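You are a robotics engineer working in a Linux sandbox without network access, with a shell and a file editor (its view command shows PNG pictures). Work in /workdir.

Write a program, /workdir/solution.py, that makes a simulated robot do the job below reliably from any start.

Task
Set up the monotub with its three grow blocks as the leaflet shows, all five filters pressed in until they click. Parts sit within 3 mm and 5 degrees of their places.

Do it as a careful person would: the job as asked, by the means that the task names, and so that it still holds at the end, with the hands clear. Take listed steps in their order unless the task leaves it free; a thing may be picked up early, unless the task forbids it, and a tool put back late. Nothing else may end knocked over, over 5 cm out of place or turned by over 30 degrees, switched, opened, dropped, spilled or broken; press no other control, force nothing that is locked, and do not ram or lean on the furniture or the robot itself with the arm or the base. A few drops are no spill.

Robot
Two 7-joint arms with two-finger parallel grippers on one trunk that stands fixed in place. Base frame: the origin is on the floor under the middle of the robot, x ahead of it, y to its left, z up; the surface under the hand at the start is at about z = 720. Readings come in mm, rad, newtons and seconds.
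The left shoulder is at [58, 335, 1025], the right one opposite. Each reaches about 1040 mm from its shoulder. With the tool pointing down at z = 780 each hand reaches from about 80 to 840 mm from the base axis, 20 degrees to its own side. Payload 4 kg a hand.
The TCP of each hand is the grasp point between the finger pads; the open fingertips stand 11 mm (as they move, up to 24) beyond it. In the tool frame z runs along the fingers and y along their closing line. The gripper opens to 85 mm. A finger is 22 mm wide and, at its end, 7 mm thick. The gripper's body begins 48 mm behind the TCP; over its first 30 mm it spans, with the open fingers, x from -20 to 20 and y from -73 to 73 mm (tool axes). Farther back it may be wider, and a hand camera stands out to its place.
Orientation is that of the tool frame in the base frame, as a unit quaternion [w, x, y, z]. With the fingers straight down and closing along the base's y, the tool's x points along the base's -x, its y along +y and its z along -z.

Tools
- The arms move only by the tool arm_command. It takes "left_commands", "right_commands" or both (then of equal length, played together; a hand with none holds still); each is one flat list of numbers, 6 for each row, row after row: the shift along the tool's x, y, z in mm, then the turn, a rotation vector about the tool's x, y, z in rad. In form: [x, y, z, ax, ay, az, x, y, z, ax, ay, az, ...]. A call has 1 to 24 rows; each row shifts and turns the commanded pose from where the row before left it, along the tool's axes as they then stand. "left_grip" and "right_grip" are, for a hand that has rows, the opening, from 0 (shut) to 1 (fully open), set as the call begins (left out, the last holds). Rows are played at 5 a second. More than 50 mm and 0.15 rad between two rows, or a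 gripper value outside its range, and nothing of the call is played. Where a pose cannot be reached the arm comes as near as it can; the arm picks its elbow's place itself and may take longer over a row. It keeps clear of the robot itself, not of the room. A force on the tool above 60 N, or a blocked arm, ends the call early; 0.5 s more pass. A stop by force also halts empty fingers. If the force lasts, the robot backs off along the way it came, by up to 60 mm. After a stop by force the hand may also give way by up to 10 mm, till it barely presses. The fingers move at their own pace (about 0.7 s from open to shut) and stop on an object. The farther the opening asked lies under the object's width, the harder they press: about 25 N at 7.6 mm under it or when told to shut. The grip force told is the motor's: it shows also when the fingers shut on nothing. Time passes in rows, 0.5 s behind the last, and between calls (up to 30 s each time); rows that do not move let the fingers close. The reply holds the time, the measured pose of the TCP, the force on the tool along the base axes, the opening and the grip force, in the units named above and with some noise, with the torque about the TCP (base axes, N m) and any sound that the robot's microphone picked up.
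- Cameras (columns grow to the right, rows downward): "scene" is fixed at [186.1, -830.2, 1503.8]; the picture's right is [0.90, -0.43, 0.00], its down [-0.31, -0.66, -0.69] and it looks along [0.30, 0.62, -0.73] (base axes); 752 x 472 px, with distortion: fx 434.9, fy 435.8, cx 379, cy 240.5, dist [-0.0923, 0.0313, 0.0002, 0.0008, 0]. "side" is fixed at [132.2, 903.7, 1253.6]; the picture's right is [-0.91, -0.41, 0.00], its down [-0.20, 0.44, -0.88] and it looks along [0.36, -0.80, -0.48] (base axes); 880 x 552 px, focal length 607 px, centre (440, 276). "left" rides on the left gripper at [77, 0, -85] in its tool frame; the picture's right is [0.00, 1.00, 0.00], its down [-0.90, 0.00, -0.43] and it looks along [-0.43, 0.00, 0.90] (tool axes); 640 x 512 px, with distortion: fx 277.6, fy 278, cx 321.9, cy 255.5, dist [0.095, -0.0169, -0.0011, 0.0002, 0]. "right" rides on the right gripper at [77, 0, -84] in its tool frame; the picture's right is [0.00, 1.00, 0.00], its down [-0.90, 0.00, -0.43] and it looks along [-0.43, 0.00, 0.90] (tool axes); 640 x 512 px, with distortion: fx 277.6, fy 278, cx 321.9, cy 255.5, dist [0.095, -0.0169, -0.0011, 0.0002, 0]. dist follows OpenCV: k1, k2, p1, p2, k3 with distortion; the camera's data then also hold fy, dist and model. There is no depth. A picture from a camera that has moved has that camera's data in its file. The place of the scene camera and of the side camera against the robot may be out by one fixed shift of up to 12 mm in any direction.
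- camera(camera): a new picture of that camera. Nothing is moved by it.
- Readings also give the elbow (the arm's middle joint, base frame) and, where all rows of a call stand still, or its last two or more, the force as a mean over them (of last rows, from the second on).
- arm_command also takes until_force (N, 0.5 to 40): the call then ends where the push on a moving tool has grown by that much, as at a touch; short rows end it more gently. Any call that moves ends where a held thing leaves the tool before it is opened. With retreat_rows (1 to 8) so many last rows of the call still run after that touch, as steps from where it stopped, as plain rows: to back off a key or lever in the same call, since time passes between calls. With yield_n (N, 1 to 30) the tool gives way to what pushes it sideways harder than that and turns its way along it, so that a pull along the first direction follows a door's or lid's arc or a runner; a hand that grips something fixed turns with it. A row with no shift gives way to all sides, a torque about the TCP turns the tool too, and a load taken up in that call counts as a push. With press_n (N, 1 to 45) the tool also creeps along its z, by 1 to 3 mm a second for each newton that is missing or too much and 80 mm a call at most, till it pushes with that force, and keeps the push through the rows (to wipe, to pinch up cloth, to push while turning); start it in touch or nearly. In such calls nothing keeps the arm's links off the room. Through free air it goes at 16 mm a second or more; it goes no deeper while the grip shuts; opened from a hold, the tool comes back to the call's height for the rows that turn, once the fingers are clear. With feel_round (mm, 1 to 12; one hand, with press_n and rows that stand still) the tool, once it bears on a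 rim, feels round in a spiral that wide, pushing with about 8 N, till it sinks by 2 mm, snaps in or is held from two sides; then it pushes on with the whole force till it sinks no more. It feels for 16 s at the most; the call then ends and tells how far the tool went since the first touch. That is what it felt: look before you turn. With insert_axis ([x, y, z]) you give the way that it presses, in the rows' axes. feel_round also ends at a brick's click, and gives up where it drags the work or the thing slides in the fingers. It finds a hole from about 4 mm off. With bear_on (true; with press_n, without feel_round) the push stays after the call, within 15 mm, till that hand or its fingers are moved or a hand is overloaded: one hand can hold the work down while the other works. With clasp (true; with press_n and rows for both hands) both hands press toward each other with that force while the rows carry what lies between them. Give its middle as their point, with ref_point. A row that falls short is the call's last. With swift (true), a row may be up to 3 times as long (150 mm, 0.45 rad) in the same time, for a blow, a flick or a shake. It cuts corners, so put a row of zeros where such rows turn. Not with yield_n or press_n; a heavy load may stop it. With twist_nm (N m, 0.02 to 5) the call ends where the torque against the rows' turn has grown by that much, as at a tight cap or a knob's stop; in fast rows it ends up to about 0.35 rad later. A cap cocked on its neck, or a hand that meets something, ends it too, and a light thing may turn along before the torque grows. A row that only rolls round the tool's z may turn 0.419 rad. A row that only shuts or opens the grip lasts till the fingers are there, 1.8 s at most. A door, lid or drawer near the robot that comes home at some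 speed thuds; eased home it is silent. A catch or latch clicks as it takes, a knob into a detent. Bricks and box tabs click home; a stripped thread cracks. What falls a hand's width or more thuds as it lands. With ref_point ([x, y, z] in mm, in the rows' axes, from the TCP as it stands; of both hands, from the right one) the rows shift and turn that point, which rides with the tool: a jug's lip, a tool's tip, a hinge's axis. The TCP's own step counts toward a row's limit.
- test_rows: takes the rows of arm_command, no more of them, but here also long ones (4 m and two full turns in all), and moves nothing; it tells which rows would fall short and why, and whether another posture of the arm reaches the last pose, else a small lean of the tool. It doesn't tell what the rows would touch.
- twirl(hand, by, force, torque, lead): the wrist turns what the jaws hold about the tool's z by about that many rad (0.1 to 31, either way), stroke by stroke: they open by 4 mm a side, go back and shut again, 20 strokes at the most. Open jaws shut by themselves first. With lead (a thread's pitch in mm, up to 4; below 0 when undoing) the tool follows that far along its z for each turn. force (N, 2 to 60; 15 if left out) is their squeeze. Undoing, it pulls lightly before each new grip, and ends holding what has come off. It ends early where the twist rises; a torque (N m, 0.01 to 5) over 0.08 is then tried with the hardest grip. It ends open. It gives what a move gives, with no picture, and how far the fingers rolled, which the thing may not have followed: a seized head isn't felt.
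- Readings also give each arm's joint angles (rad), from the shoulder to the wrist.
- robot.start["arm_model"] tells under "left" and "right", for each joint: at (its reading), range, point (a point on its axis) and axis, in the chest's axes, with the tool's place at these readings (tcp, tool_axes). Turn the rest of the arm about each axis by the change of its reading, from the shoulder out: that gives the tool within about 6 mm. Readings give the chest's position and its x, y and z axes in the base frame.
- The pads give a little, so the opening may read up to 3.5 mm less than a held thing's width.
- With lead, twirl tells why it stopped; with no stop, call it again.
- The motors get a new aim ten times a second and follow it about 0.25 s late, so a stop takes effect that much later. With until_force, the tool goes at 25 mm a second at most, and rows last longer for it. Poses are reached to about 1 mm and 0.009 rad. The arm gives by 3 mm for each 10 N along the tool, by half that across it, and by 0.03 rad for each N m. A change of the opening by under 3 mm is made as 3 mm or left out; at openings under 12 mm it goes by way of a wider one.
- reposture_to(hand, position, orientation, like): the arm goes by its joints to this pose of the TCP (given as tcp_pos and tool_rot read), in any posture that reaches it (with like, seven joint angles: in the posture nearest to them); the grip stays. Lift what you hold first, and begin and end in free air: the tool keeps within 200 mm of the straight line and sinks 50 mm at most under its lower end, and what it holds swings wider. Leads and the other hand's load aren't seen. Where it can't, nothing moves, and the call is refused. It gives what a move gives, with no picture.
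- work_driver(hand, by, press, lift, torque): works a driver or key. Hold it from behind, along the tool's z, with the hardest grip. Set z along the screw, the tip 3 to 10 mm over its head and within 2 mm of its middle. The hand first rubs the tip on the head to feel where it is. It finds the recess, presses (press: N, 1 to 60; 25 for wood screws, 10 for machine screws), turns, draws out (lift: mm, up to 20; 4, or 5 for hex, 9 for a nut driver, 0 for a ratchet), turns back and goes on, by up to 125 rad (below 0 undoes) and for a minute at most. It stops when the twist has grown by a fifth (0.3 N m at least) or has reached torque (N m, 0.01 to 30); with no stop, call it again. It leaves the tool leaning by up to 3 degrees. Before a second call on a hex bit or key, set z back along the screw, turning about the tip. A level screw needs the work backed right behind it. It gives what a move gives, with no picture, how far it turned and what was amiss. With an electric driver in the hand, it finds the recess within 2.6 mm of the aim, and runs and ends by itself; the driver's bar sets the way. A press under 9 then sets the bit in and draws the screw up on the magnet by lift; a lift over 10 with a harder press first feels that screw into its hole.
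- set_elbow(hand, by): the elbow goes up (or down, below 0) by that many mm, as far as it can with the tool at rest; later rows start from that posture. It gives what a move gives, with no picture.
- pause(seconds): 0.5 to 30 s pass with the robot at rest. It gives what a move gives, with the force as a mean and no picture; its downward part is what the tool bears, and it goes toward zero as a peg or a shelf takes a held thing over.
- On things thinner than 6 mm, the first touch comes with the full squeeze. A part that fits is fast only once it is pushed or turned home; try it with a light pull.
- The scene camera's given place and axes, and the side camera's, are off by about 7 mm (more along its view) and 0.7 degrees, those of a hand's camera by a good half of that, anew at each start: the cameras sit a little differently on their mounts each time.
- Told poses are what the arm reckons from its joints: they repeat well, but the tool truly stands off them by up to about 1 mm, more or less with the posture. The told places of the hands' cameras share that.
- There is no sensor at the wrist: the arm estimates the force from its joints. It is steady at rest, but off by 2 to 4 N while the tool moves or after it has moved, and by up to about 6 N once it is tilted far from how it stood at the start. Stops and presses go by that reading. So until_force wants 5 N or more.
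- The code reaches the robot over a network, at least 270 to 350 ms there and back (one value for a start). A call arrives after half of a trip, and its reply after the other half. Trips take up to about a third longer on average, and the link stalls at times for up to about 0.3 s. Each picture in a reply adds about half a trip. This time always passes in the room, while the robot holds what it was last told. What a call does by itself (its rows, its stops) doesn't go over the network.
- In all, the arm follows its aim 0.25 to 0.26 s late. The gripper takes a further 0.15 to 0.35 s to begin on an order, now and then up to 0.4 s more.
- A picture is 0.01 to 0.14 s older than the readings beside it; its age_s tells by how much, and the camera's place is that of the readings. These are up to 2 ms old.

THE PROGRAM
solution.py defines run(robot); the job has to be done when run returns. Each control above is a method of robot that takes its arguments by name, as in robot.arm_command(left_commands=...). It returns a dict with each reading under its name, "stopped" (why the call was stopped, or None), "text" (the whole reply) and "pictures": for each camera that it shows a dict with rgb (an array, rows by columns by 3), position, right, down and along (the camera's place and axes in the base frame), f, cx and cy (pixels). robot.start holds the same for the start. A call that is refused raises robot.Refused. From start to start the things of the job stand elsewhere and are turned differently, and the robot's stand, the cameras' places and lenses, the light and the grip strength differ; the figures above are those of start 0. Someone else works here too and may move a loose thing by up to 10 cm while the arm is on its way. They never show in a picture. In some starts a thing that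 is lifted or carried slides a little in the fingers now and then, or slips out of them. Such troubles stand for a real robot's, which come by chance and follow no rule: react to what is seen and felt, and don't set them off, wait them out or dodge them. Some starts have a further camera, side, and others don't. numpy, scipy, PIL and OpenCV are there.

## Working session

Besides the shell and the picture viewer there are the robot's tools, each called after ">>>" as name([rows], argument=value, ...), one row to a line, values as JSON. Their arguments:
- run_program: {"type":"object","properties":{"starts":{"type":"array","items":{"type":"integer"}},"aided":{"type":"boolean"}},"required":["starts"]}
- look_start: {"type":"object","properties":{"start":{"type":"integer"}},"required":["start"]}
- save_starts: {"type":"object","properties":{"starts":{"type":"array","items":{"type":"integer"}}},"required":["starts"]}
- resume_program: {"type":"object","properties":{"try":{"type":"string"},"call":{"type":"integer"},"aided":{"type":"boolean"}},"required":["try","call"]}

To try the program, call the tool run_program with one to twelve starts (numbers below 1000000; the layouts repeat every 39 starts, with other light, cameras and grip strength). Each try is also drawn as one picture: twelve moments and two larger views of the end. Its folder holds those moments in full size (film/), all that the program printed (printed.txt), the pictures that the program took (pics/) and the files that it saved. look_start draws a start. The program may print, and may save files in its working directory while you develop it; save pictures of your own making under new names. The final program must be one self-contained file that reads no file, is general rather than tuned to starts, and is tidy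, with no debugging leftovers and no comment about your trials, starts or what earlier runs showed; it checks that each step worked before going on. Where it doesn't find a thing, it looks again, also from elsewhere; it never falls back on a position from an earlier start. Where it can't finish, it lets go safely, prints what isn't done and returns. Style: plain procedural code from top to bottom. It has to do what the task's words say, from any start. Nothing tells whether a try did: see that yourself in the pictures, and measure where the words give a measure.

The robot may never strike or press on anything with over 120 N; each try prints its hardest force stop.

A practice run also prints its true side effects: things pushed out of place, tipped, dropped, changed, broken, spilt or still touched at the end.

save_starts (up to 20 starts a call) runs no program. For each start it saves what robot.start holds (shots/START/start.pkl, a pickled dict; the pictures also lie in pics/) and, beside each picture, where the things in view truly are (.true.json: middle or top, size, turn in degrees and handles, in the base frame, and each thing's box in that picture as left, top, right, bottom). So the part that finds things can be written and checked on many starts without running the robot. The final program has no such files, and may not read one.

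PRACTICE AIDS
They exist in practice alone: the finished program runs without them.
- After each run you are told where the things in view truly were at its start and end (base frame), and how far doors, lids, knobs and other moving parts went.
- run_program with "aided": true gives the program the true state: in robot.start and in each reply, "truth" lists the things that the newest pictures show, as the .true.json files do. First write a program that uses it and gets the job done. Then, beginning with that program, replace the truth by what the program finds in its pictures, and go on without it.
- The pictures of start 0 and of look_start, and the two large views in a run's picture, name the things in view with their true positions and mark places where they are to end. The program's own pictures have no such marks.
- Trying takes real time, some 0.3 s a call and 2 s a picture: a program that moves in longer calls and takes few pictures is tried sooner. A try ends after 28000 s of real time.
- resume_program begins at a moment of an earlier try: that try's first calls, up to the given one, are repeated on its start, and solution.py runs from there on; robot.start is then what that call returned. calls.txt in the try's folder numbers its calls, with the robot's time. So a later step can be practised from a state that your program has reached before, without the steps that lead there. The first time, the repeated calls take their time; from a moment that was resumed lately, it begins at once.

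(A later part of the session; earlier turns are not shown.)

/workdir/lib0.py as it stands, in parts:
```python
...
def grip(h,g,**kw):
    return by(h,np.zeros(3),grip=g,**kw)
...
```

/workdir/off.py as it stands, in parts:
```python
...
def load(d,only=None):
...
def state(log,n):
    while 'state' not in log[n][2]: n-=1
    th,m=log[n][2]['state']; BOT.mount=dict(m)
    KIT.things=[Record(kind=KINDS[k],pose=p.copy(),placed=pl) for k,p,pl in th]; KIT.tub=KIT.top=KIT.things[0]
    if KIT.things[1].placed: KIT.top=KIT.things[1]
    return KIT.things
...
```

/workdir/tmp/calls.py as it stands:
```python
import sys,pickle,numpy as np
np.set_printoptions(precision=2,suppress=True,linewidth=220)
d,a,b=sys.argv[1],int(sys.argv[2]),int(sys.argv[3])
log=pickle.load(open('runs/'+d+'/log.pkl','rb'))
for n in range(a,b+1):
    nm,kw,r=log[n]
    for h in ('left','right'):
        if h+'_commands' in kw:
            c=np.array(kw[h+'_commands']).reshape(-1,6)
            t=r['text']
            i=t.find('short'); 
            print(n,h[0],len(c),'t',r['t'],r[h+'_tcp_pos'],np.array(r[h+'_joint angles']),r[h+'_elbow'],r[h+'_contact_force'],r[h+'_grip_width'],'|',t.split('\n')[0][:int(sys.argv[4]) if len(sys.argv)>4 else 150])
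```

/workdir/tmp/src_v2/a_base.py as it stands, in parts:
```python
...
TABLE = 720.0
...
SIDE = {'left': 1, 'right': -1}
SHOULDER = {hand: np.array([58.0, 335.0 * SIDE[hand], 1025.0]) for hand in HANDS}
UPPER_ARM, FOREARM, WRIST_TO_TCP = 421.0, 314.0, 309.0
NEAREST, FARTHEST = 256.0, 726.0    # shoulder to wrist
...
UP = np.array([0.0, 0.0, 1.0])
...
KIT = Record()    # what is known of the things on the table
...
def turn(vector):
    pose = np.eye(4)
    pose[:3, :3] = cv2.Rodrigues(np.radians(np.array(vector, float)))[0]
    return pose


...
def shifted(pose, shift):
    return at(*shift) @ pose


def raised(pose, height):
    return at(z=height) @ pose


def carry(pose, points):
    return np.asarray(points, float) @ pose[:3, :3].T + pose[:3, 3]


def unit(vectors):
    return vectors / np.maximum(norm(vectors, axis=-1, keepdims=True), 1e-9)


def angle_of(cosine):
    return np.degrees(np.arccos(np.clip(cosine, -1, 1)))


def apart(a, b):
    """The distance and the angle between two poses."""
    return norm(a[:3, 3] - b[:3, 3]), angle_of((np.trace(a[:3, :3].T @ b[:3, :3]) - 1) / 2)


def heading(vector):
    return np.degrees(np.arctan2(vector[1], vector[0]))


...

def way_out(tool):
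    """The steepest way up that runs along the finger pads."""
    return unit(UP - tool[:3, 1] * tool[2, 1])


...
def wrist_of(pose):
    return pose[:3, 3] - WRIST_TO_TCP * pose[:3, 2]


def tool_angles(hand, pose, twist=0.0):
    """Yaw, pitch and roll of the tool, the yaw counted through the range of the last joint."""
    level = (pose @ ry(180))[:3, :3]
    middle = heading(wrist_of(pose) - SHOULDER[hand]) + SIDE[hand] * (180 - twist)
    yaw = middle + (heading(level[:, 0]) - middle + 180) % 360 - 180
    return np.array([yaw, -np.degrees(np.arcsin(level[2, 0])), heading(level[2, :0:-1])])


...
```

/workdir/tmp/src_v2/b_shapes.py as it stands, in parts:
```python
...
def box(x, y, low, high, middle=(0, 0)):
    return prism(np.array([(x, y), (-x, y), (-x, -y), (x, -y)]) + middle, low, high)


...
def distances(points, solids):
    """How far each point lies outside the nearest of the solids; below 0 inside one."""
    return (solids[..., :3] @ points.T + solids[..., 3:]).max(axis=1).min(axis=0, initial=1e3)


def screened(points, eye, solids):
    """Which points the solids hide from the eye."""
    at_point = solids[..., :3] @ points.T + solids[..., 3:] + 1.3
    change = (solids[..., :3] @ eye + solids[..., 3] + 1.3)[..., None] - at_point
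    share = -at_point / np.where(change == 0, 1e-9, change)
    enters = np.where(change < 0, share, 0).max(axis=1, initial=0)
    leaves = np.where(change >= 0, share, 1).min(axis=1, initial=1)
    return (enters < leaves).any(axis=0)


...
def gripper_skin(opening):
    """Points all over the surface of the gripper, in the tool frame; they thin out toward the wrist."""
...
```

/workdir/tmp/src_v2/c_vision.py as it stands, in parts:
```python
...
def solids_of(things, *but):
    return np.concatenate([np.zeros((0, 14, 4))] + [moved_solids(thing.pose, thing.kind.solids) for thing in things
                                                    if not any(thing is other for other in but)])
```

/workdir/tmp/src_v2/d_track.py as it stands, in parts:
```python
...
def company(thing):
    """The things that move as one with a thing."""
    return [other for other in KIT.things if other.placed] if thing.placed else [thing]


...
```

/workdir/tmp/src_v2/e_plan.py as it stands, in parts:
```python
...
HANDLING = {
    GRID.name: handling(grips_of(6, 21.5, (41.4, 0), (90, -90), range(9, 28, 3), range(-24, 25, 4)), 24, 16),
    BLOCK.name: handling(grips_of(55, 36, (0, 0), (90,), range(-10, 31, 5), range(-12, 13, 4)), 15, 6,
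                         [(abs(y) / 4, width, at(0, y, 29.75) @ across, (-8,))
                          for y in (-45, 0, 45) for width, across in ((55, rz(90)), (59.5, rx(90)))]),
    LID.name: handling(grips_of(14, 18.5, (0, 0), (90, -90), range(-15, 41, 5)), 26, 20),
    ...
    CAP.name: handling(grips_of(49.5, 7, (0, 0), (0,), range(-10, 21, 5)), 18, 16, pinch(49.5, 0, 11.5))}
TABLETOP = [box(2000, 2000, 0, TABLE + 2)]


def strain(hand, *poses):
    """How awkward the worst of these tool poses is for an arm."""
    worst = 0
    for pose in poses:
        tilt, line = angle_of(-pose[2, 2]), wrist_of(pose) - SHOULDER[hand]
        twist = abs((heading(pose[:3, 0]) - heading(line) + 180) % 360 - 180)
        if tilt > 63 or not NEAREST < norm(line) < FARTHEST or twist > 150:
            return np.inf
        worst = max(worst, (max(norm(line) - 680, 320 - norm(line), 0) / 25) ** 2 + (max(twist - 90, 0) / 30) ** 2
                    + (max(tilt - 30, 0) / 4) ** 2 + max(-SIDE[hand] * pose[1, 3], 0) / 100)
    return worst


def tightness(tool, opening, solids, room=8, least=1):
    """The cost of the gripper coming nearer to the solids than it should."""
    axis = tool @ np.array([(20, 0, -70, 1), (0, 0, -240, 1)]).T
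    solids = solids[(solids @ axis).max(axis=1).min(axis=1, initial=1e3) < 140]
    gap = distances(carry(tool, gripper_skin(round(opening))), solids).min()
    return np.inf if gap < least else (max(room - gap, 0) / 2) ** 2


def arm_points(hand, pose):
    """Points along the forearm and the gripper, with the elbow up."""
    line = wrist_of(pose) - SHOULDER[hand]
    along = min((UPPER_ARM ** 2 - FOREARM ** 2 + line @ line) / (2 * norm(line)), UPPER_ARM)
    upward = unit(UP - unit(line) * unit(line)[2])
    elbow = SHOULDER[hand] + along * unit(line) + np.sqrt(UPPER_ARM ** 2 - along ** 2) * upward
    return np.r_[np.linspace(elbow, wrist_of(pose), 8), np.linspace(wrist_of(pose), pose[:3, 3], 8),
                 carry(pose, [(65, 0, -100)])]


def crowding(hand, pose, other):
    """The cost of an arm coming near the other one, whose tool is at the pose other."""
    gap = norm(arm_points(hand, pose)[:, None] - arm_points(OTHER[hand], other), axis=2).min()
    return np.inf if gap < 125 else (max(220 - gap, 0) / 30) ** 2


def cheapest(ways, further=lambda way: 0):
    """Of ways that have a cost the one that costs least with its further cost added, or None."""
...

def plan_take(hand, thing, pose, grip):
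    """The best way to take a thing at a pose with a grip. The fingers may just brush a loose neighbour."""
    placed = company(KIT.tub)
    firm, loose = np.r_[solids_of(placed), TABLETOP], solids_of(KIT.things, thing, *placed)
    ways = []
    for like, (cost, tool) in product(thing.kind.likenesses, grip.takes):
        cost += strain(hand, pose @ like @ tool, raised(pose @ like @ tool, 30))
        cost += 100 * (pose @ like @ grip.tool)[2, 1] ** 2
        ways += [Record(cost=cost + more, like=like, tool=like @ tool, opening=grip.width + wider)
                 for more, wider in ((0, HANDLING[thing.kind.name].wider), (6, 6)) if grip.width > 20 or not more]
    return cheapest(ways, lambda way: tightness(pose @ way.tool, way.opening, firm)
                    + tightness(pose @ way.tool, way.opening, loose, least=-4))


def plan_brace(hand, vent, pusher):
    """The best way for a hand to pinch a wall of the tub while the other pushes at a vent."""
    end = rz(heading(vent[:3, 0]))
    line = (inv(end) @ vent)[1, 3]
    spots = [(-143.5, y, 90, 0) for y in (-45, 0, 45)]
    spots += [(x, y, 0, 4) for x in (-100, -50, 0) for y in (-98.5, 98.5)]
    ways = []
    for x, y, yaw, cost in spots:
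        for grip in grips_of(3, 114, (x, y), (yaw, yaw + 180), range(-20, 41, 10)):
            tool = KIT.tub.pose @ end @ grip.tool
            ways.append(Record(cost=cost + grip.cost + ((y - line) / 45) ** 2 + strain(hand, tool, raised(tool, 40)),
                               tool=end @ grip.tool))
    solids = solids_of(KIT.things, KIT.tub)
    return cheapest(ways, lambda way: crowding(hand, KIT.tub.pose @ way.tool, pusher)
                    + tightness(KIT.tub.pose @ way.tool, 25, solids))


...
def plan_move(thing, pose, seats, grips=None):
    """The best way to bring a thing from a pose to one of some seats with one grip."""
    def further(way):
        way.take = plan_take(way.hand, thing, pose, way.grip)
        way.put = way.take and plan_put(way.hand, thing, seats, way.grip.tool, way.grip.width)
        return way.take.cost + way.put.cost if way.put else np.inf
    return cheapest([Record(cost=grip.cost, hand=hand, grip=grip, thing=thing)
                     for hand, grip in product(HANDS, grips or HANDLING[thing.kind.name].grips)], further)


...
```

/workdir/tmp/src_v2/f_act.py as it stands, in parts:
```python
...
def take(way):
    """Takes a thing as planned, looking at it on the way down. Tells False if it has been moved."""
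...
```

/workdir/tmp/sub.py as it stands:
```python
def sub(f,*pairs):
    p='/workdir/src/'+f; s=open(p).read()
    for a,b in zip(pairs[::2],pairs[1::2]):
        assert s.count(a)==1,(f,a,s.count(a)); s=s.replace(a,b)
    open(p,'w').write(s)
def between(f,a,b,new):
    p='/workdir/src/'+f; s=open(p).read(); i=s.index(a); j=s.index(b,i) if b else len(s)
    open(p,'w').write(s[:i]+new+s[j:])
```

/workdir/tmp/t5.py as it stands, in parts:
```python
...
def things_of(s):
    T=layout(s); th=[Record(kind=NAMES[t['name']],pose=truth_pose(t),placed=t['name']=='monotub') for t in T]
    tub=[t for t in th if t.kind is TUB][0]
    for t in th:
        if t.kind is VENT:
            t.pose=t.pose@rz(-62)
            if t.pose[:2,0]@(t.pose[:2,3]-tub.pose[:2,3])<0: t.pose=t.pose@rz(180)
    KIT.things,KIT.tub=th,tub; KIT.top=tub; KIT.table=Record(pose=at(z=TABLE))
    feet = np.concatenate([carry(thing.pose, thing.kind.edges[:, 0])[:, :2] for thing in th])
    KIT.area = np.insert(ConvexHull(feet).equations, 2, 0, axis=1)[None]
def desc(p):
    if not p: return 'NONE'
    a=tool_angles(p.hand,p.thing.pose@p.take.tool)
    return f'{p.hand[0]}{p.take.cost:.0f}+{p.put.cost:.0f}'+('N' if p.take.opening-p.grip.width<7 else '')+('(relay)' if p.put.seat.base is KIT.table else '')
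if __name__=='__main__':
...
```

```bash
cd /workdir; cat > tmp/ed1.py <<'E'
exec(open('/workdir/tmp/sub.py').read())
sub('a_base.py', '''def way_out(tool):
    """The steepest way up that runs along the finger pads."""
    return unit(UP - tool[:3, 1] * tool[2, 1])
''', '''def way_out(tool, slant=0.0):
    """A way up that runs along the finger pads: the steepest one, or one at a slant to that."""
    return turn(slant * tool[:3, 1])[:3, :3] @ unit(UP - tool[:3, 1] * tool[2, 1])
''', '''def tool_angles(hand, pose, twist=0.0):''', '''def elbow_of(hand, pose):
    """Where the elbow is with the tool at a pose, if it is as high as it can be."""
    line = wrist_of(pose) - SHOULDER[hand]
    along = min((UPPER_ARM ** 2 - FOREARM ** 2 + line @ line) / (2 * norm(line)), UPPER_ARM)
    upward = unit(UP - unit(line) * unit(line)[2])
    return SHOULDER[hand] + along * unit(line) + np.sqrt(UPPER_ARM ** 2 - along ** 2) * upward


def tool_angles(hand, pose, twist=0.0):''')
sub('b_shapes.py', '''def screened(points''', '''def shadows(solids):
    """The solids together with all that lies under them."""
    return np.where(solids[..., 2:3] < -0.02, (0, 0, 0, -1e3), solids)


def screened(points''')
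between('e_plan.py', 'def strain(', 'def crowding(', '''def strain(hand, *poses):
    """How awkward the worst of these tool poses is for an arm."""
    worst = 0
    for pose in poses:
        tilt, line = angle_of(-pose[2, 2]), wrist_of(pose) - SHOULDER[hand]
        twist = abs((heading(pose[:3, 0]) - heading(line) + 180) % 360 - 180)
        if tilt > 63 or not NEAREST < norm(line) < FARTHEST or twist > 150:
            return np.inf
        forearm, fingers = (heading([way[:2] @ unit(line[:2]), -way[2]])
                            for way in (wrist_of(pose) - elbow_of(hand, pose), pose[:3, 2]))
        excesses = [max(norm(line) - 680, 320 - norm(line)) / 25, (twist - 90) / 30, (tilt - 30) / 4,
                    (abs(fingers - forearm - 57) - 50) / 6]
        worst = max(worst, np.square(np.maximum(excesses, 0)).sum() + max(-SIDE[hand] * pose[1, 3], 0) / 100)
    return worst


def nearness(points, solids, room, least):
    """The cost of points coming nearer to the solids than room; they must keep a least distance."""
    gap = distances(points, solids).min(initial=1e3)
    return np.inf if gap < least else (max(room - gap, 0) / 2) ** 2


def tightness(tool, opening, solids, room=8, least=1):
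    """The cost of the gripper coming nearer to the solids than it should."""
    axis = tool @ np.array([(20, 0, -70, 1), (0, 0, -240, 1)]).T
    solids = solids[(solids @ axis).max(axis=1).min(axis=1, initial=1e3) < 140]
    return nearness(carry(tool, gripper_skin(round(opening))), solids, room, least)


def arm_points(hand, pose):
    """Points along the forearm and the gripper."""
    return np.r_[np.linspace(elbow_of(hand, pose), wrist_of(pose), 8), np.linspace(wrist_of(pose), pose[:3, 3], 8),
                 carry(pose, [(65, 0, -100)])]


''')
between('e_plan.py', 'def plan_take(', 'def plan_brace(', '''def plan_exit(tool, pads, opening, load=np.zeros((0, 3))):
    """The best way to draw a tool and the points of its load out along the pads of a grip, so far that they can go
    straight up. It slants where they lie under something that juts out of the tub."""
    solids = solids_of(company(KIT.tub))

    def further(way):
        return max(tightness(shifted(tool, length * way.outward), opening, some)
                   + nearness(load + length * way.outward, some, 4, -4)
                   for length, some in ((15, solids), (30, solids), (EXIT, shadows(solids))))
    return cheapest([Record(cost=(slant / 20) ** 2, outward=way_out(pads, slant)) for slant in range(-60, 61, 20)],
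                    further)


def plan_take(hand, thing, pose, grip):
    """The best way to take a thing at a pose with a grip. The fingers may just brush a loose neighbour."""
    placed = company(KIT.tub)
    firm, loose = np.r_[solids_of(placed), TABLETOP], solids_of(KIT.things, thing, *placed)
    ways = []
    for like, (cost, tool) in product(thing.kind.likenesses, grip.takes):
        cost += strain(hand, pose @ like @ tool, raised(pose @ like @ tool, 30))
        cost += 100 * (pose @ like @ grip.tool)[2, 1] ** 2
        ways += [Record(cost=cost + more, like=like, tool=like @ tool, opening=grip.width + wider)
                 for more, wider in ((0, HANDLING[thing.kind.name].wider), (6, 6)) if grip.width > 20 or not more]

    def further(way):
        tool = pose @ way.tool
        cost = tightness(tool, way.opening, firm) + tightness(tool, way.opening, loose, least=-4)
        way.exit = cost < np.inf and plan_exit(tool, pose @ way.like @ grip.tool, way.opening,
                                               carry(pose, thing.kind.edges[:, 0]))
        return cost + way.exit.cost if way.exit else np.inf
    return cheapest(ways, further)


''')
sub('e_plan.py', '''TABLETOP = [box(2000, 2000, 0, TABLE + 2)]
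''', '''TABLETOP = [box(2000, 2000, 0, TABLE + 2)]
EXIT = 45    # how far a tool is drawn out from a grip before it goes straight up
''', '''    """The best way to bring a thing from a pose to one of some seats with one grip."""
''', '''    """The best way to bring a thing from a pose to one of some seats with one grip, unlike those that failed."""
''', '''        return way.take.cost + way.put.cost if way.put else np.inf
''', '''        if not way.put:
            return np.inf
        likenesses = [apart(tool, pose @ way.take.tool)[1] < 8 for hand, tool in thing.failed if hand == way.hand]
        return way.take.cost + way.put.cost + 4 * len(likenesses) + 8 * sum(likenesses)
''')
E
python3 tmp/ed1.py; sed -i "s/placed=t\['name'\]=='monotub')/placed=t['name']=='monotub',failed=[])/" tmp/t5.py; sed -i "s/('(relay)' if/('X' if p.take.exit.outward[2]<0.99 else '')+('(relay)' if/" tmp/t5.py; sed -i 's/placed=pl) for/placed=pl,failed=[],examined=False,clicked=True) for/' off.py; export OPENBLAS_NUM_THREADS=1; (python3 tmp/t5.py $(seq 0 19) > tmp/p1.txt &  python3 tmp/t5.py $(seq 20 38) > tmp/p2.txt; wait); cat tmp/p1.txt tmp/p2.txt
```

```text
0 dr l0+0 W1/45/z975 gr l0+5 gr l0+6 gr l0+0 ve r0+0 ve l0+1 ve r0+0 ve l0+1 li r0+0 W4/135/z975 mi r0+1 hu r0+1 fa r0+0 fa r0+0 20s
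1 dr l0+1 W1/45/z975 gr l0+5 gr l0+7 gr l0+1 ve r2+0 ve l0+1 ve r0+0 ve l2+2X li r0+0 W5/135/z975 mi r0+0 hu r0+0 fa r0+0 fa r0+0 17s
2 dr l1+1 W7/-135/z975 gr l0+5 gr l0+5 gr l0+0 ve l1+20 ve l0+10 ve r0+4 ve r0+6 li r0+1 W4/135/z975 mi r0+2 hu r0+1 fa r0+1 fa r0+1 18s
3 dr l0+1 W7/45/z975 gr l0+6 gr l0+7 gr l0+1 ve l0+16 ve l0+14 ve r0+5 ve r0+22 li r0+0 W7/-135/z975 mi r0+0 hu r0+0 fa r0+0 fa r0+0 11s
4 dr l0+2 W1/-135/z975 gr r2+5 gr l0+7 gr l0+2 ve l0+1 ve r0+2 ve l1+1 ve r6+2 li r0+0 W8/-30/z975 mi r0+0 hu r0+0 fa r0+0 fa r0+0 11s
5 dr l0+0 W0/135/z975 gr l0+6 gr l1+6 gr l0+1 ve r3+7 ve r0+1 ve l1+1 ve r1+14 li r0+0 W5/-45/z975 mi r0+0 hu r0+0 fa r0+0 fa r0+0 21s
6 dr l0+0 W4/30/z975 gr l0+5 gr l0+5 gr l0+0 ve r0+0 ve l0+1 ve r0+0 ve l0+1 li r0+0 W3/-135/z975 mi l1+0 hu l0+0 fa r0+0 fa r0+0 25s
7 dr l0+1 W1/135/z975 gr l0+7 gr l0+6 gr l0+1 ve r1+0 ve r0+0 ve l0+1 ve l0+1 li r0+0 W2/45/z975 mi r0+0 hu r0+0 fa r0+0 fa r0+0 22s
8 dr l0+0 W0/45/z975 gr l0+5 gr l0+5 gr l0+0 ve l1+7 ve l0+0 ve r0+1 ve r0+1 li r0+1 W1/-135/z975 mi r0+2 hu r0+1 fa r0+0 fa r0+0 17s
9 dr l0+1 W2/-45/z975 gr l0+5 gr l0+7 gr l0+1 ve r0+0 ve l0+2 ve r0+0 ve l1+2 li r0+0 W5/150/z975 mi r0+0 hu r0+0 fa r0+0 fa r0+0 10s
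10 dr l0+0 W7/45/z975 gr l0+5 gr l0+5 gr l0+0 ve r0+0 ve l1+1 ve r6+0 ve l1+1 li r0+0 W4/135/z975 mi r0+1 hu l3+0X fa r0+0 fa r0+0 28s
11 dr l0+1 W1/135/z975 gr r2+5 gr l0+6 gr l0+2 ve r0+0 ve l0+1 ve r1+0 ve l0+1 li r0+0 W5/-30/z975 mi r0+0 hu r0+0 fa r0+0 fa r0+0 13s
12 dr l0+0 W1/-135/z975 gr l0+5 gr l0+6 gr l0+0 ve l0+0 ve r1+1 ve l2+0 ve r0+2 li r0+0 W5/45/z975 mi r1+1X hu r0+1 fa r0+0 fa r0+0 24s
13 dr l0+0 W0/-135/z975 gr l0+6 gr l0+5 gr l0+0 ve l3+14 ve l18+0N ve r0+1 ve r6+1 li r0+0 W1/45/z975 mi r0+1 hu r0+0 fa r2+0 fa r0+0 17s
14 dr l0+0 W1/-135/z975 gr l0+5 gr l0+5 gr l0+0 ve l0+1 ve l0+0 ve r2+1 ve r0+1 li r0+0 W4/45/z975 mi r0+0 hu r0+0 fa r0+1 fa r0+1 12s
15 dr l0+0 W0/45/z975 gr l0+7 gr l0+5 gr l0+1 ve l0+0 ve r0+1 ve l0+0 ve r0+1 li r0+0 W5/-135/z975 mi r0+0 hu r0+0 fa r0+0 fa r0+0 20s
16 dr l1+0 W3/30/z975 gr l0+5 gr l0+6 gr l0+0 ve r0+0 ve l0+1 ve r0+0 ve l0+1 li r0+0 W5/-135/z975 mi r0+1 hu r0+1 fa r0+0 fa r0+0 20s
17 dr l0+1 W2/-135/z975 gr r1+5 gr l0+6 gr l0+1 ve l0+0 ve r0+1 ve l0+0 ve r1+1 li r0+0 W7/-30/z975 mi r0+0 hu r0+0 fa r0+0 fa r0+0 15s
18 dr l0+0 W0/45/z975 gr l0+5 gr r1+5 gr l0+0 ve l0+0 ve r0+1 ve l0+0 ve r2+1 li r0+0 W3/-135/z975 mi r0+1 hu r0+1 fa r1+0 fa r0+0 30s
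19 dr l3+2 W7/-45/z975 gr l0+6 gr l0+7 gr l0+1 ve r0+15 ve r6+0 ve l0+1 ve l0+1 li r0+0 W5/150/z975 mi r0+0 hu r0+1 fa r0+0 fa r0+0 10s
20 dr l0+0 W11/-120/z975 gr l0+5 gr l0+5 gr l0+0 ve l0+22 ve l0+11 ve r0+5 ve r0+8 li r0+1 W3/135/z975 mi r0+1 hu l1+0 fa r0+4 fa r0+2 19s
21 dr l12+2 W2/-45/z975 gr l0+6 gr l0+8 gr l0+2 ve r0+0 ve l0+1 ve r0+0 ve l2+2X li r0+0 W8/-150/z975 mi r1+0X hu r0+0 fa r0+0 fa r0+0 11s
22 dr l0+1 W4/-135/z975 gr l0+6 gr l0+6 gr l0+1 ve r1+2 ve r1+2 ve r3+3 ve r0+3 li r0+0 W5/45/z975 mi r0+0 hu r0+0 fa r0+0 fa r0+0 19s
23 dr l0+1 W1/45/z975 gr l1+6 gr l0+6 gr l0+1 ve r0+4 ve l2+3 ve r2+3 ve l1+2 li r0+0 W4/-135/z975 mi r0+0 hu r0+0 fa r0+0 fa r0+0 24s
24 dr l0+0 W5/45/z975 gr l0+5 gr l0+5 gr l0+0 ve l2+10 ve r1+15 ve l0+6 ve r8+6 li r0+0 W5/-45/z975 mi r0+0 hu r0+1 fa r0+0 fa r0+0 13s
25 dr l2+1 W5/120/z975 gr r3+5 gr l0+7 gr l0+2 ve r1+9 ve r0+4 ve l0+2 ve r0+15 li r0+0 W7/-45/z975 mi r0+0 hu r0+0 fa r0+0 fa r0+0 15s
26 dr l0+0 W1/45/z975 gr l0+6 gr l0+5 gr l0+0 ve l0+0 ve r0+1 ve l1+0 ve r0+1 li r0+0 W4/-135/z975 mi r0+1 hu l0+0 fa r0+0 fa r0+0 30s
27 dr l0+0 W1/45/z975 gr l0+5 gr l0+6 gr l0+1 ve r1+0 ve l0+2 ve r0+0 ve l0+1 li r0+0 W4/135/z975 mi l2+0 hu r0+0 fa r0+0 fa r0+0 29s
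28 dr l12+0 W1/45/z975 gr l1+5 gr l0+6 gr l0+0 ve l0+0 ve l1+0 ve r0+1 ve r0+1 li r0+0 W2/-135/z975 mi r0+1 hu r0+1 fa r0+0 fa r0+0 12s
29 dr l0+0 W1/45/z975 gr l0+5 gr l0+5 gr l0+0 ve r0+1 ve l0+1 ve r0+0 ve l0+1 li r0+0 W4/135/z975 mi r0+1 hu r0+1 fa r0+0 fa r0+0 22s
30 dr l0+0 W3/-45/z975 gr l0+6 gr l0+5 gr l0+1 ve l0+0 ve r0+1 ve l0+0 ve r1+1 li r1+0 W4/-135/z975 mi r0+1 hu r0+0 fa r0+0 fa r0+0 10s
31 dr l0+0 W2/45/z975 gr l0+6 gr l0+5 gr l0+1 ve l2+0 ve l0+0 ve r0+1 ve r0+1 li r0+0 W3/-135/z975 mi r0+1 hu r0+0 fa r0+0 fa r0+0 19s
32 dr l1+0 W7/30/z975 gr l0+5 gr l3+6 gr l0+0 ve r0+0 ve l0+1 ve r0+0 ve l0+1 li r0+0 W4/-135/z975 mi r0+1 hu r0+1 fa r0+0 fa r0+0 22s
33 dr l0+0 W1/-45/z975 gr l0+5 gr l0+7 gr l0+1 ve r0+0 ve r0+0 ve l0+1 ve l0+1 li r0+0 W2/-135/z975 mi r0+0 hu r0+0 fa r0+0 fa r0+0 15s
34 dr l4+0 W8/-45/z975 gr l0+5 gr l0+6 gr l0+0 ve r0+0 ve l0+1 ve r0+0 ve l0+1 li r0+0 W5/-135/z975 mi r0+1 hu r0+1 fa r0+0 fa r0+0 21s
35 dr l0+0 W6/-120/z975 gr l0+5 gr l0+5 gr l0+0 ve l0+3 ve r0+3 ve l1+4 ve r0+2 li r0+0 W5/135/z975 mi r0+0 hu r0+1 fa r0+0 fa r0+0 23s
36 dr l12+1 W4/120/z975 gr l0+8 gr l0+6 gr l0+2 ve r0+15 ve r0+3 ve l0+2 ve l0+3 li r0+0 W5/-45/z975 mi r0+0 hu r0+0 fa r0+0 fa r0+0 15s
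37 dr l0+2 W0/-45/z975 gr r2+5 gr l0+8 gr l0+2 ve r0+1 ve r0+2 ve l0+2 ve l0+3 li r0+0 W6/135/z975 mi r0+0 hu r0+0 fa r0+0 fa r0+0 19s
38 dr l9+2 W7/30/z975 gr l0+5 gr l0+7 gr l0+1 ve r0+0 ve l1+2 ve r0+0 ve l0+2 li r0+0 W7/150/z975 mi r0+0 hu r0+0 fa r0+0 fa r0+0 16s
```

```bash
cd /workdir; cat > tmp/drift.py <<'E'
import sys,glob,pickle,numpy as np
for d in sorted(sum([glob.glob(a) for a in sys.argv[1:]],[]),key=lambda d:int(d.split('start')[-1])):
    log=pickle.load(open(d+'/log.pkl','rb')); L=[l for l in open(d+'/log.txt').read().split('\n') if l and l.split()[0].isdigit()]
    last=None; out=[]
    for n,(nm,kw,r) in enumerate(log):
        for t in r.get('truth') or []:
            if t['name']=='monotub':
                k=np.array([*t['centre'][:2],t['yaw']])
                if last is None: last=k
                e=k-last; e[2]=(e[2]+90)%180-90
                if np.abs(e[:2]).max()>=2 or abs(e[2])>=2:
                    p=[l for l in L if int(l.split()[0])<n and l.split()[2] in('take','put','lowered','entered','pressed','SITS','SETBACK')][-1].split()
                    out.append(f'{n}:{e.astype(int).tolist()} after {p[0]} {p[2]} {p[3] if p[2] in ("take","put","SITS") else ""}'); last=k
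    print(d[5:],'; '.join(out))
E
python3 tmp/drift.py 'runs/01[67]*'
```

```text
016_start0 
016_start4 189:[1, 3, 0] after 180 put vent; 231:[-1, -2, 0] after 227 put vent; 289:[1, 2, 0] after 288 pressed 
016_start7 251:[-1, 2, 0] after 247 put vent; 346:[1, -2, 0] after 342 put vent; 425:[-1, 2, 0] after 417 entered 
017_start14 151:[0, 2, 0] after 141 entered ; 227:[2, 1, 0] after 223 put vent; 240:[0, 2, 1] after 232 entered 
017_start15 238:[1, 2, 0] after 232 pressed ; 275:[0, 2, 0] after 267 entered 
017_start16 
017_start17 282:[1, 2, -1] after 278 entered 
017_start18 
017_start19 152:[2, -2, 0] after 142 entered ; 243:[2, -3, -1] after 234 put vent; 247:[1, -2, 0] after 243 entered ; 263:[0, 2, 0] after 254 pressed 
017_start20 268:[-3, 1, 0] after 267 entered ; 276:[0, 3, 1] after 267 entered ; 315:[-2, 0, 0] after 309 entered ; 356:[1, 2, 0] after 351 entered ; 359:[0, 2, 1] after 351 entered ; 365:[0, -2, -1] after 360 pressed 
017_start21 31:[-3, 1, 1] after 26 put drain; 33:[-2, -1, -1] after 26 put drain; 293:[-28, -2, 14] after 282 take vent; 309:[0, -3, 0] after 308 entered ; 410:[1, 2, 1] after 391 take mist; 412:[-2, -15, 0] after 391 take mist; 475:[3, 0, -1] after 469 SETBACK 
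017_start22 191:[-1, -2, -1] after 187 entered ; 234:[1, -2, -1] after 229 entered ; 277:[4, -1, 1] after 276 entered ; 282:[0, 2, 1] after 276 entered ; 286:[-6, -1, -2] after 282 pressed 
017_start23 245:[2, 1, 0] after 241 put vent; 257:[1, 2, 1] after 250 entered ; 301:[0, -2, -1] after 294 entered 
017_start24 259:[-2, 0, 0] after 250 put vent; 268:[0, 2, 1] after 259 entered ; 273:[2, -1, -1] after 268 pressed ; 309:[-1, -2, 0] after 302 entered ; 348:[1, 2, 0] after 343 entered 
017_start25 143:[-3, 0, 0] after 142 entered ; 150:[-1, -2, 0] after 142 entered ; 191:[-1, -2, -1] after 184 entered ; 233:[1, -2, 0] after 227 entered ; 272:[7, 0, 2] after 271 entered ; 277:[1, 1, 2] after 271 entered ; 279:[0, 2, 0] after 271 entered ; 282:[1, 1, 2] after 271 entered ; 284:[1, 2, 0] after 271 entered ; 288:[1, 3, 2] after 271 entered ; 292:[1, -2, -1] after 290 pressed ; 294:[-2, -1, -1] after 290 pressed ; 296:[0, -2, -1] after 290 pressed ; 300:[-1, -2, -2] after 290 pressed ; 301:[-10, -2, -2] after 290 pressed ; 321:[1, 2, 0] after 317 entered ; 325:[0, 2, 1] after 317 entered ; 336:[0, -2, 0] after 328 pressed 
```

```bash
cd /workdir; python3 tmp/calls.py 017_start25 262 304 0 | cut -d'[' -f1,2,5 | awk 'NR%1==0' | cut -c1-100 | head -70; awk '$1>=258 && $1<=310' runs/017_start25/log.txt | cut -c1-200
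```

```text
263 l 23 t 566.7 [630.5, -62.0, 919.1] [-0.8, 0.8, -2.0] 29.6 | 
265 l 14 t 571.3 [632.0, -61.1, 859.4] [-1.8, 0.2, -1.7] 29.6 | 
266 l 3 t 573.3 [632.0, -61.3, 859.6] [-1.9, -0.5, 0.2] 2.7 | 
268 r 2 t 575.4 [353.2, -162.7, 887.0] [-1.4, -0.4, 1.1] 36.7 | 
269 r 18 t 579.8 [373.7, -165.7, 828.2] [-1.3, 0.4, 0.9] 36.7 | 
270 r 2 t 581.1 [373.6, -165.7, 828.3] [-1.5, 0.4, 1.0] 36.7 | 
271 r 14 t 584.8 [387.0, -168.4, 827.5] [1.2, -0.5, 0.5] 36.7 | 
272 r 4 t 597.4 [400.8, -176.1, 831.6] [-1.0, -0.2, -4.1] 36.7 | 
273 l 2 t 598.7 [636.4, -59.5, 860.5] [0.2, -0.3, -2.8] 3.2 | 
273 r 2 t 598.7 [401.2, -176.3, 831.8] [-3.1, 0.2, -4.9] 36.7 | 
274 l 2 t 599.9 [636.1, -59.6, 860.4] [1.5, -1.2, -4.1] 3.2 | 
274 r 2 t 599.9 [401.5, -177.1, 831.6] [-5.5, 0.4, -4.7] 36.7 | 
275 l 2 t 601.2 [635.5, -58.6, 860.3] [3.3, -0.7, -5.4] 3.2 | 
275 r 2 t 601.2 [401.5, -177.2, 831.2] [-6.3, 0.4, -4.3] 36.7 | 
276 l 2 t 602.4 [635.5, -57.3, 860.5] [5.4, -0.2, -5.1] 3.2 | 
276 r 2 t 602.4 [402.0, -177.2, 831.2] [-7.7, 0.1, -4.7] 36.7 | 
277 l 2 t 603.7 [634.9, -56.9, 860.2] [6.9, 0.2, -5.0] 3.2 | 
277 r 2 t 603.7 [402.6, -177.9, 830.0] [-9.4, -0.1, -4.8] 36.7 | 
278 l 2 t 605.0 [634.7, -55.5, 860.2] [8.7, 0.8, -4.8] 3.2 | 
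278 r 2 t 605.0 [403.4, -178.5, 830.4] [-10.9, -0.2, -4.6] 36.7 | 
279 l 2 t 606.2 [634.2, -54.7, 859.9] [9.7, 1.1, -5.3] 3.2 | 
279 r 2 t 606.2 [403.5, -178.9, 830.0] [-11.1, 0.0, -4.7] 36.7 | 
280 l 2 t 607.5 [633.7, -53.8, 860.2] [10.3, 0.8, -5.3] 3.2 | 
280 r 2 t 607.5 [404.4, -179.3, 829.9] [-11.9, -0.6, -5.1] 36.7 | 
281 l 2 t 608.7 [632.9, -52.6, 859.9] [11.2, 2.1, -6.5] 3.6 | 
281 r 2 t 608.7 [404.8, -179.7, 829.4] [-13.3, -1.0, -4.2] 36.7 | 
282 l 2 t 610.0 [632.3, -51.6, 859.8] [11.2, 2.7, -6.8] 3.6 | 
282 r 2 t 610.0 [405.2, -180.3, 829.2] [-14.0, -1.3, -4.3] 36.7 | 
283 l 2 t 611.3 [631.9, -51.0, 859.6] [12.7, 2.2, -6.2] 3.6 | 
283 r 2 t 611.3 [405.5, -180.5, 828.8] [-15.2, -1.5, -3.9] 36.7 | 
284 l 2 t 612.5 [632.1, -49.7, 859.7] [13.7, 2.4, -6.4] 4.1 | 
284 r 2 t 612.5 [406.3, -180.7, 828.8] [-16.8, -2.0, -2.9] 36.7 | 
285 l 2 t 613.8 [630.8, -49.1, 860.1] [14.6, 3.3, -6.8] 4.1 | 
285 r 2 t 613.8 [406.3, -181.4, 829.1] [-17.1, -2.5, -4.6] 36.7 | 
286 l 2 t 615.1 [630.6, -47.0, 860.0] [15.8, 4.1, -7.2] 4.4 | 
286 r 2 t 615.1 [407.1, -181.6, 828.9] [-18.9, -3.4, -2.7] 36.7 | 
287 l 2 t 616.3 [630.4, -46.8, 860.0] [16.8, 4.4, -7.2] 4.4 | 
287 r 2 t 616.3 [407.3, -182.0, 828.9] [-20.3, -3.4, -2.1] 36.7 | 
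288 l 2 t 617.6 [629.9, -45.7, 860.1] [17.1, 5.0, -7.3] 4.4 | 
288 r 2 t 617.6 [408.4, -182.6, 828.8] [-21.6, -3.6, -1.3] 36.7 | 
289 l 2 t 618.8 [629.1, -44.6, 860.6] [18.7, 5.2, -7.5] 4.8 | 
289 r 2 t 618.8 [408.7, -183.3, 829.0] [-22.4, -4.0, -1.0] 36.7 | 
290 l 2 t 620.1 [628.7, -43.8, 860.3] [19.0, 6.6, -7.4] 4.8 | 
290 r 2 t 620.1 [409.2, -183.6, 828.9] [-24.1, -4.5, -0.7] 36.7 | 
291 l 2 t 621.3 [630.4, -45.3, 860.3] [12.8, 7.4, -6.6] 4.4 | 
291 r 2 t 621.3 [409.4, -182.7, 828.7] [-14.5, -5.3, -4.2] 36.7 | 
292 l 2 t 622.6 [632.0, -47.1, 860.3] [10.3, 7.7, -6.4] 4.4 | 
292 r 2 t 622.6 [408.6, -181.5, 828.9] [-12.0, -4.4, -4.8] 36.7 | 
293 l 2 t 623.9 [632.7, -49.4, 859.9] [7.9, 6.3, -5.7] 4.1 | 
293 r 2 t 623.9 [407.3, -180.8, 828.9] [-9.6, -3.1, -5.1] 36.7 | 
294 l 2 t 625.1 [633.0, -50.2, 859.9] [8.1, 5.0, -6.1] 4.1 | 
294 r 2 t 625.1 [406.7, -179.8, 829.2] [-9.0, -2.8, -5.3] 36.7 | 
295 l 2 t 626.4 [633.5, -51.4, 860.1] [7.3, 4.4, -6.0] 3.6 | 
295 r 2 t 626.4 [405.8, -179.0, 829.4] [-8.3, -1.8, -4.4] 36.7 | 
296 l 2 t 627.6 [634.3, -52.8, 860.0] [6.6, 4.7, -5.6] 3.6 | 
296 r 2 t 627.6 [405.3, -178.8, 829.1] [-7.6, -1.2, -4.2] 36.7 | 
297 l 2 t 628.9 [634.7, -52.9, 860.1] [6.6, 3.7, -5.2] 3.6 | 
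297 r 2 t 628.9 [405.1, -178.6, 829.8] [-6.8, -0.8, -5.0] 36.7 | 
298 l 2 t 630.2 [634.9, -53.9, 860.2] [6.3, 3.3, -5.2] 3.2 | 
298 r 2 t 630.2 [404.4, -178.0, 829.8] [-5.4, -0.9, -4.7] 36.7 | 
299 l 2 t 631.4 [635.2, -54.9, 860.3] [3.7, 3.6, -4.8] 3.2 | 
299 r 2 t 631.4 [403.9, -177.8, 830.0] [-3.9, -0.2, -4.3] 36.7 | 
300 l 2 t 632.7 [635.8, -56.2, 860.5] [3.0, 3.0, -4.2] 3.2 | 
300 r 2 t 632.7 [403.4, -177.0, 830.5] [-2.5, -0.8, -5.7] 36.7 | 
301 r 13 t 636.1 [370.7, -170.5, 833.5] [1.0, 0.4, 0.4] 36.7 | 
302 r 4 t 637.8 [352.8, -163.0, 857.0] [0.8, 0.5, -0.7] 36.7 | 
303 l 3 t 639.7 [632.6, -58.8, 861.2] [-1.2, 0.4, -1.2] 20.7 | 
304 l 5 t 641.5 [632.9, -58.5, 906.5] [-2.2, 1.8, -2.0] 20.7 | 
258 t552 width 36.7
260 t555 in hand vent filter (0.2 -0.2 0.6 | -0.4 -0.6 0.0) 0.84 53
262 t560 locate tub (-0.0 -1.5 0.0 | -0.0 -0.0 -0.0) 0.71 201
262 t560 in hand vent filter (0.1 -0.1 -0.1 | 0.0 -0.2 0.3) 0.83 53
262 t560 put vent filter [-189.    6.   -0.] 15.4
264 t567 locate tub (0.2 -0.0 0.0 | -0.0 -0.0 -0.0) 0.61 249
267 t573 locate tub (-0.2 0.1 -0.0 | -0.0 -0.0 0.1) 0.69 196
267 t573 in hand vent filter (0.1 0.0 -0.1 | 0.1 -0.1 0.1) 0.84 53
271 t585 stopped stopped in row 14 (right hand): the force on the tool changed by as much as was asked; the {'right': ('(387.0 -168.4 827.5 | 180.0 -5.8 -8.4)', array([ 1.2, -0.5,  0.5]))}
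271 t585 entered (6.0 0.4 0.0 | 0.2 -0.2 0.2) [ 1.2 -0.5  0.5]
272 t597 stopped stopped in row 4 (right hand): it sank and bears again, or is held from two sides; the com {'right': ('(400.8 -176.1 831.6 | 178.1 -3.6 -7.6)', array([-1. , -0.2, -4.1]))}
272 t597 felt (-7.5 6.8 3.6 | 2.2 -2.3 0.7) [-1.  -0.2 -4.1] t: 597.4
290 t620 pressed 18  [array([-24.1,  -4.5,  -0.7]), array([19. ,  6.6, -7.4])]
308 t651 locate tub (0.4 -0.4 -0.0 | -0.0 -0.0 0.7) 0.68 198
308 t651 in hand vent filter (-0.4 0.1 0.2 | 0.2 0.8 -0.1) 0.81 53
308 t651 put vent filter [-188.    5.   -0.] 15.4
310 t658 locate tub (0.1 -0.1 -0.0 | -0.0 -0.0 -0.1) 0.66 252
```

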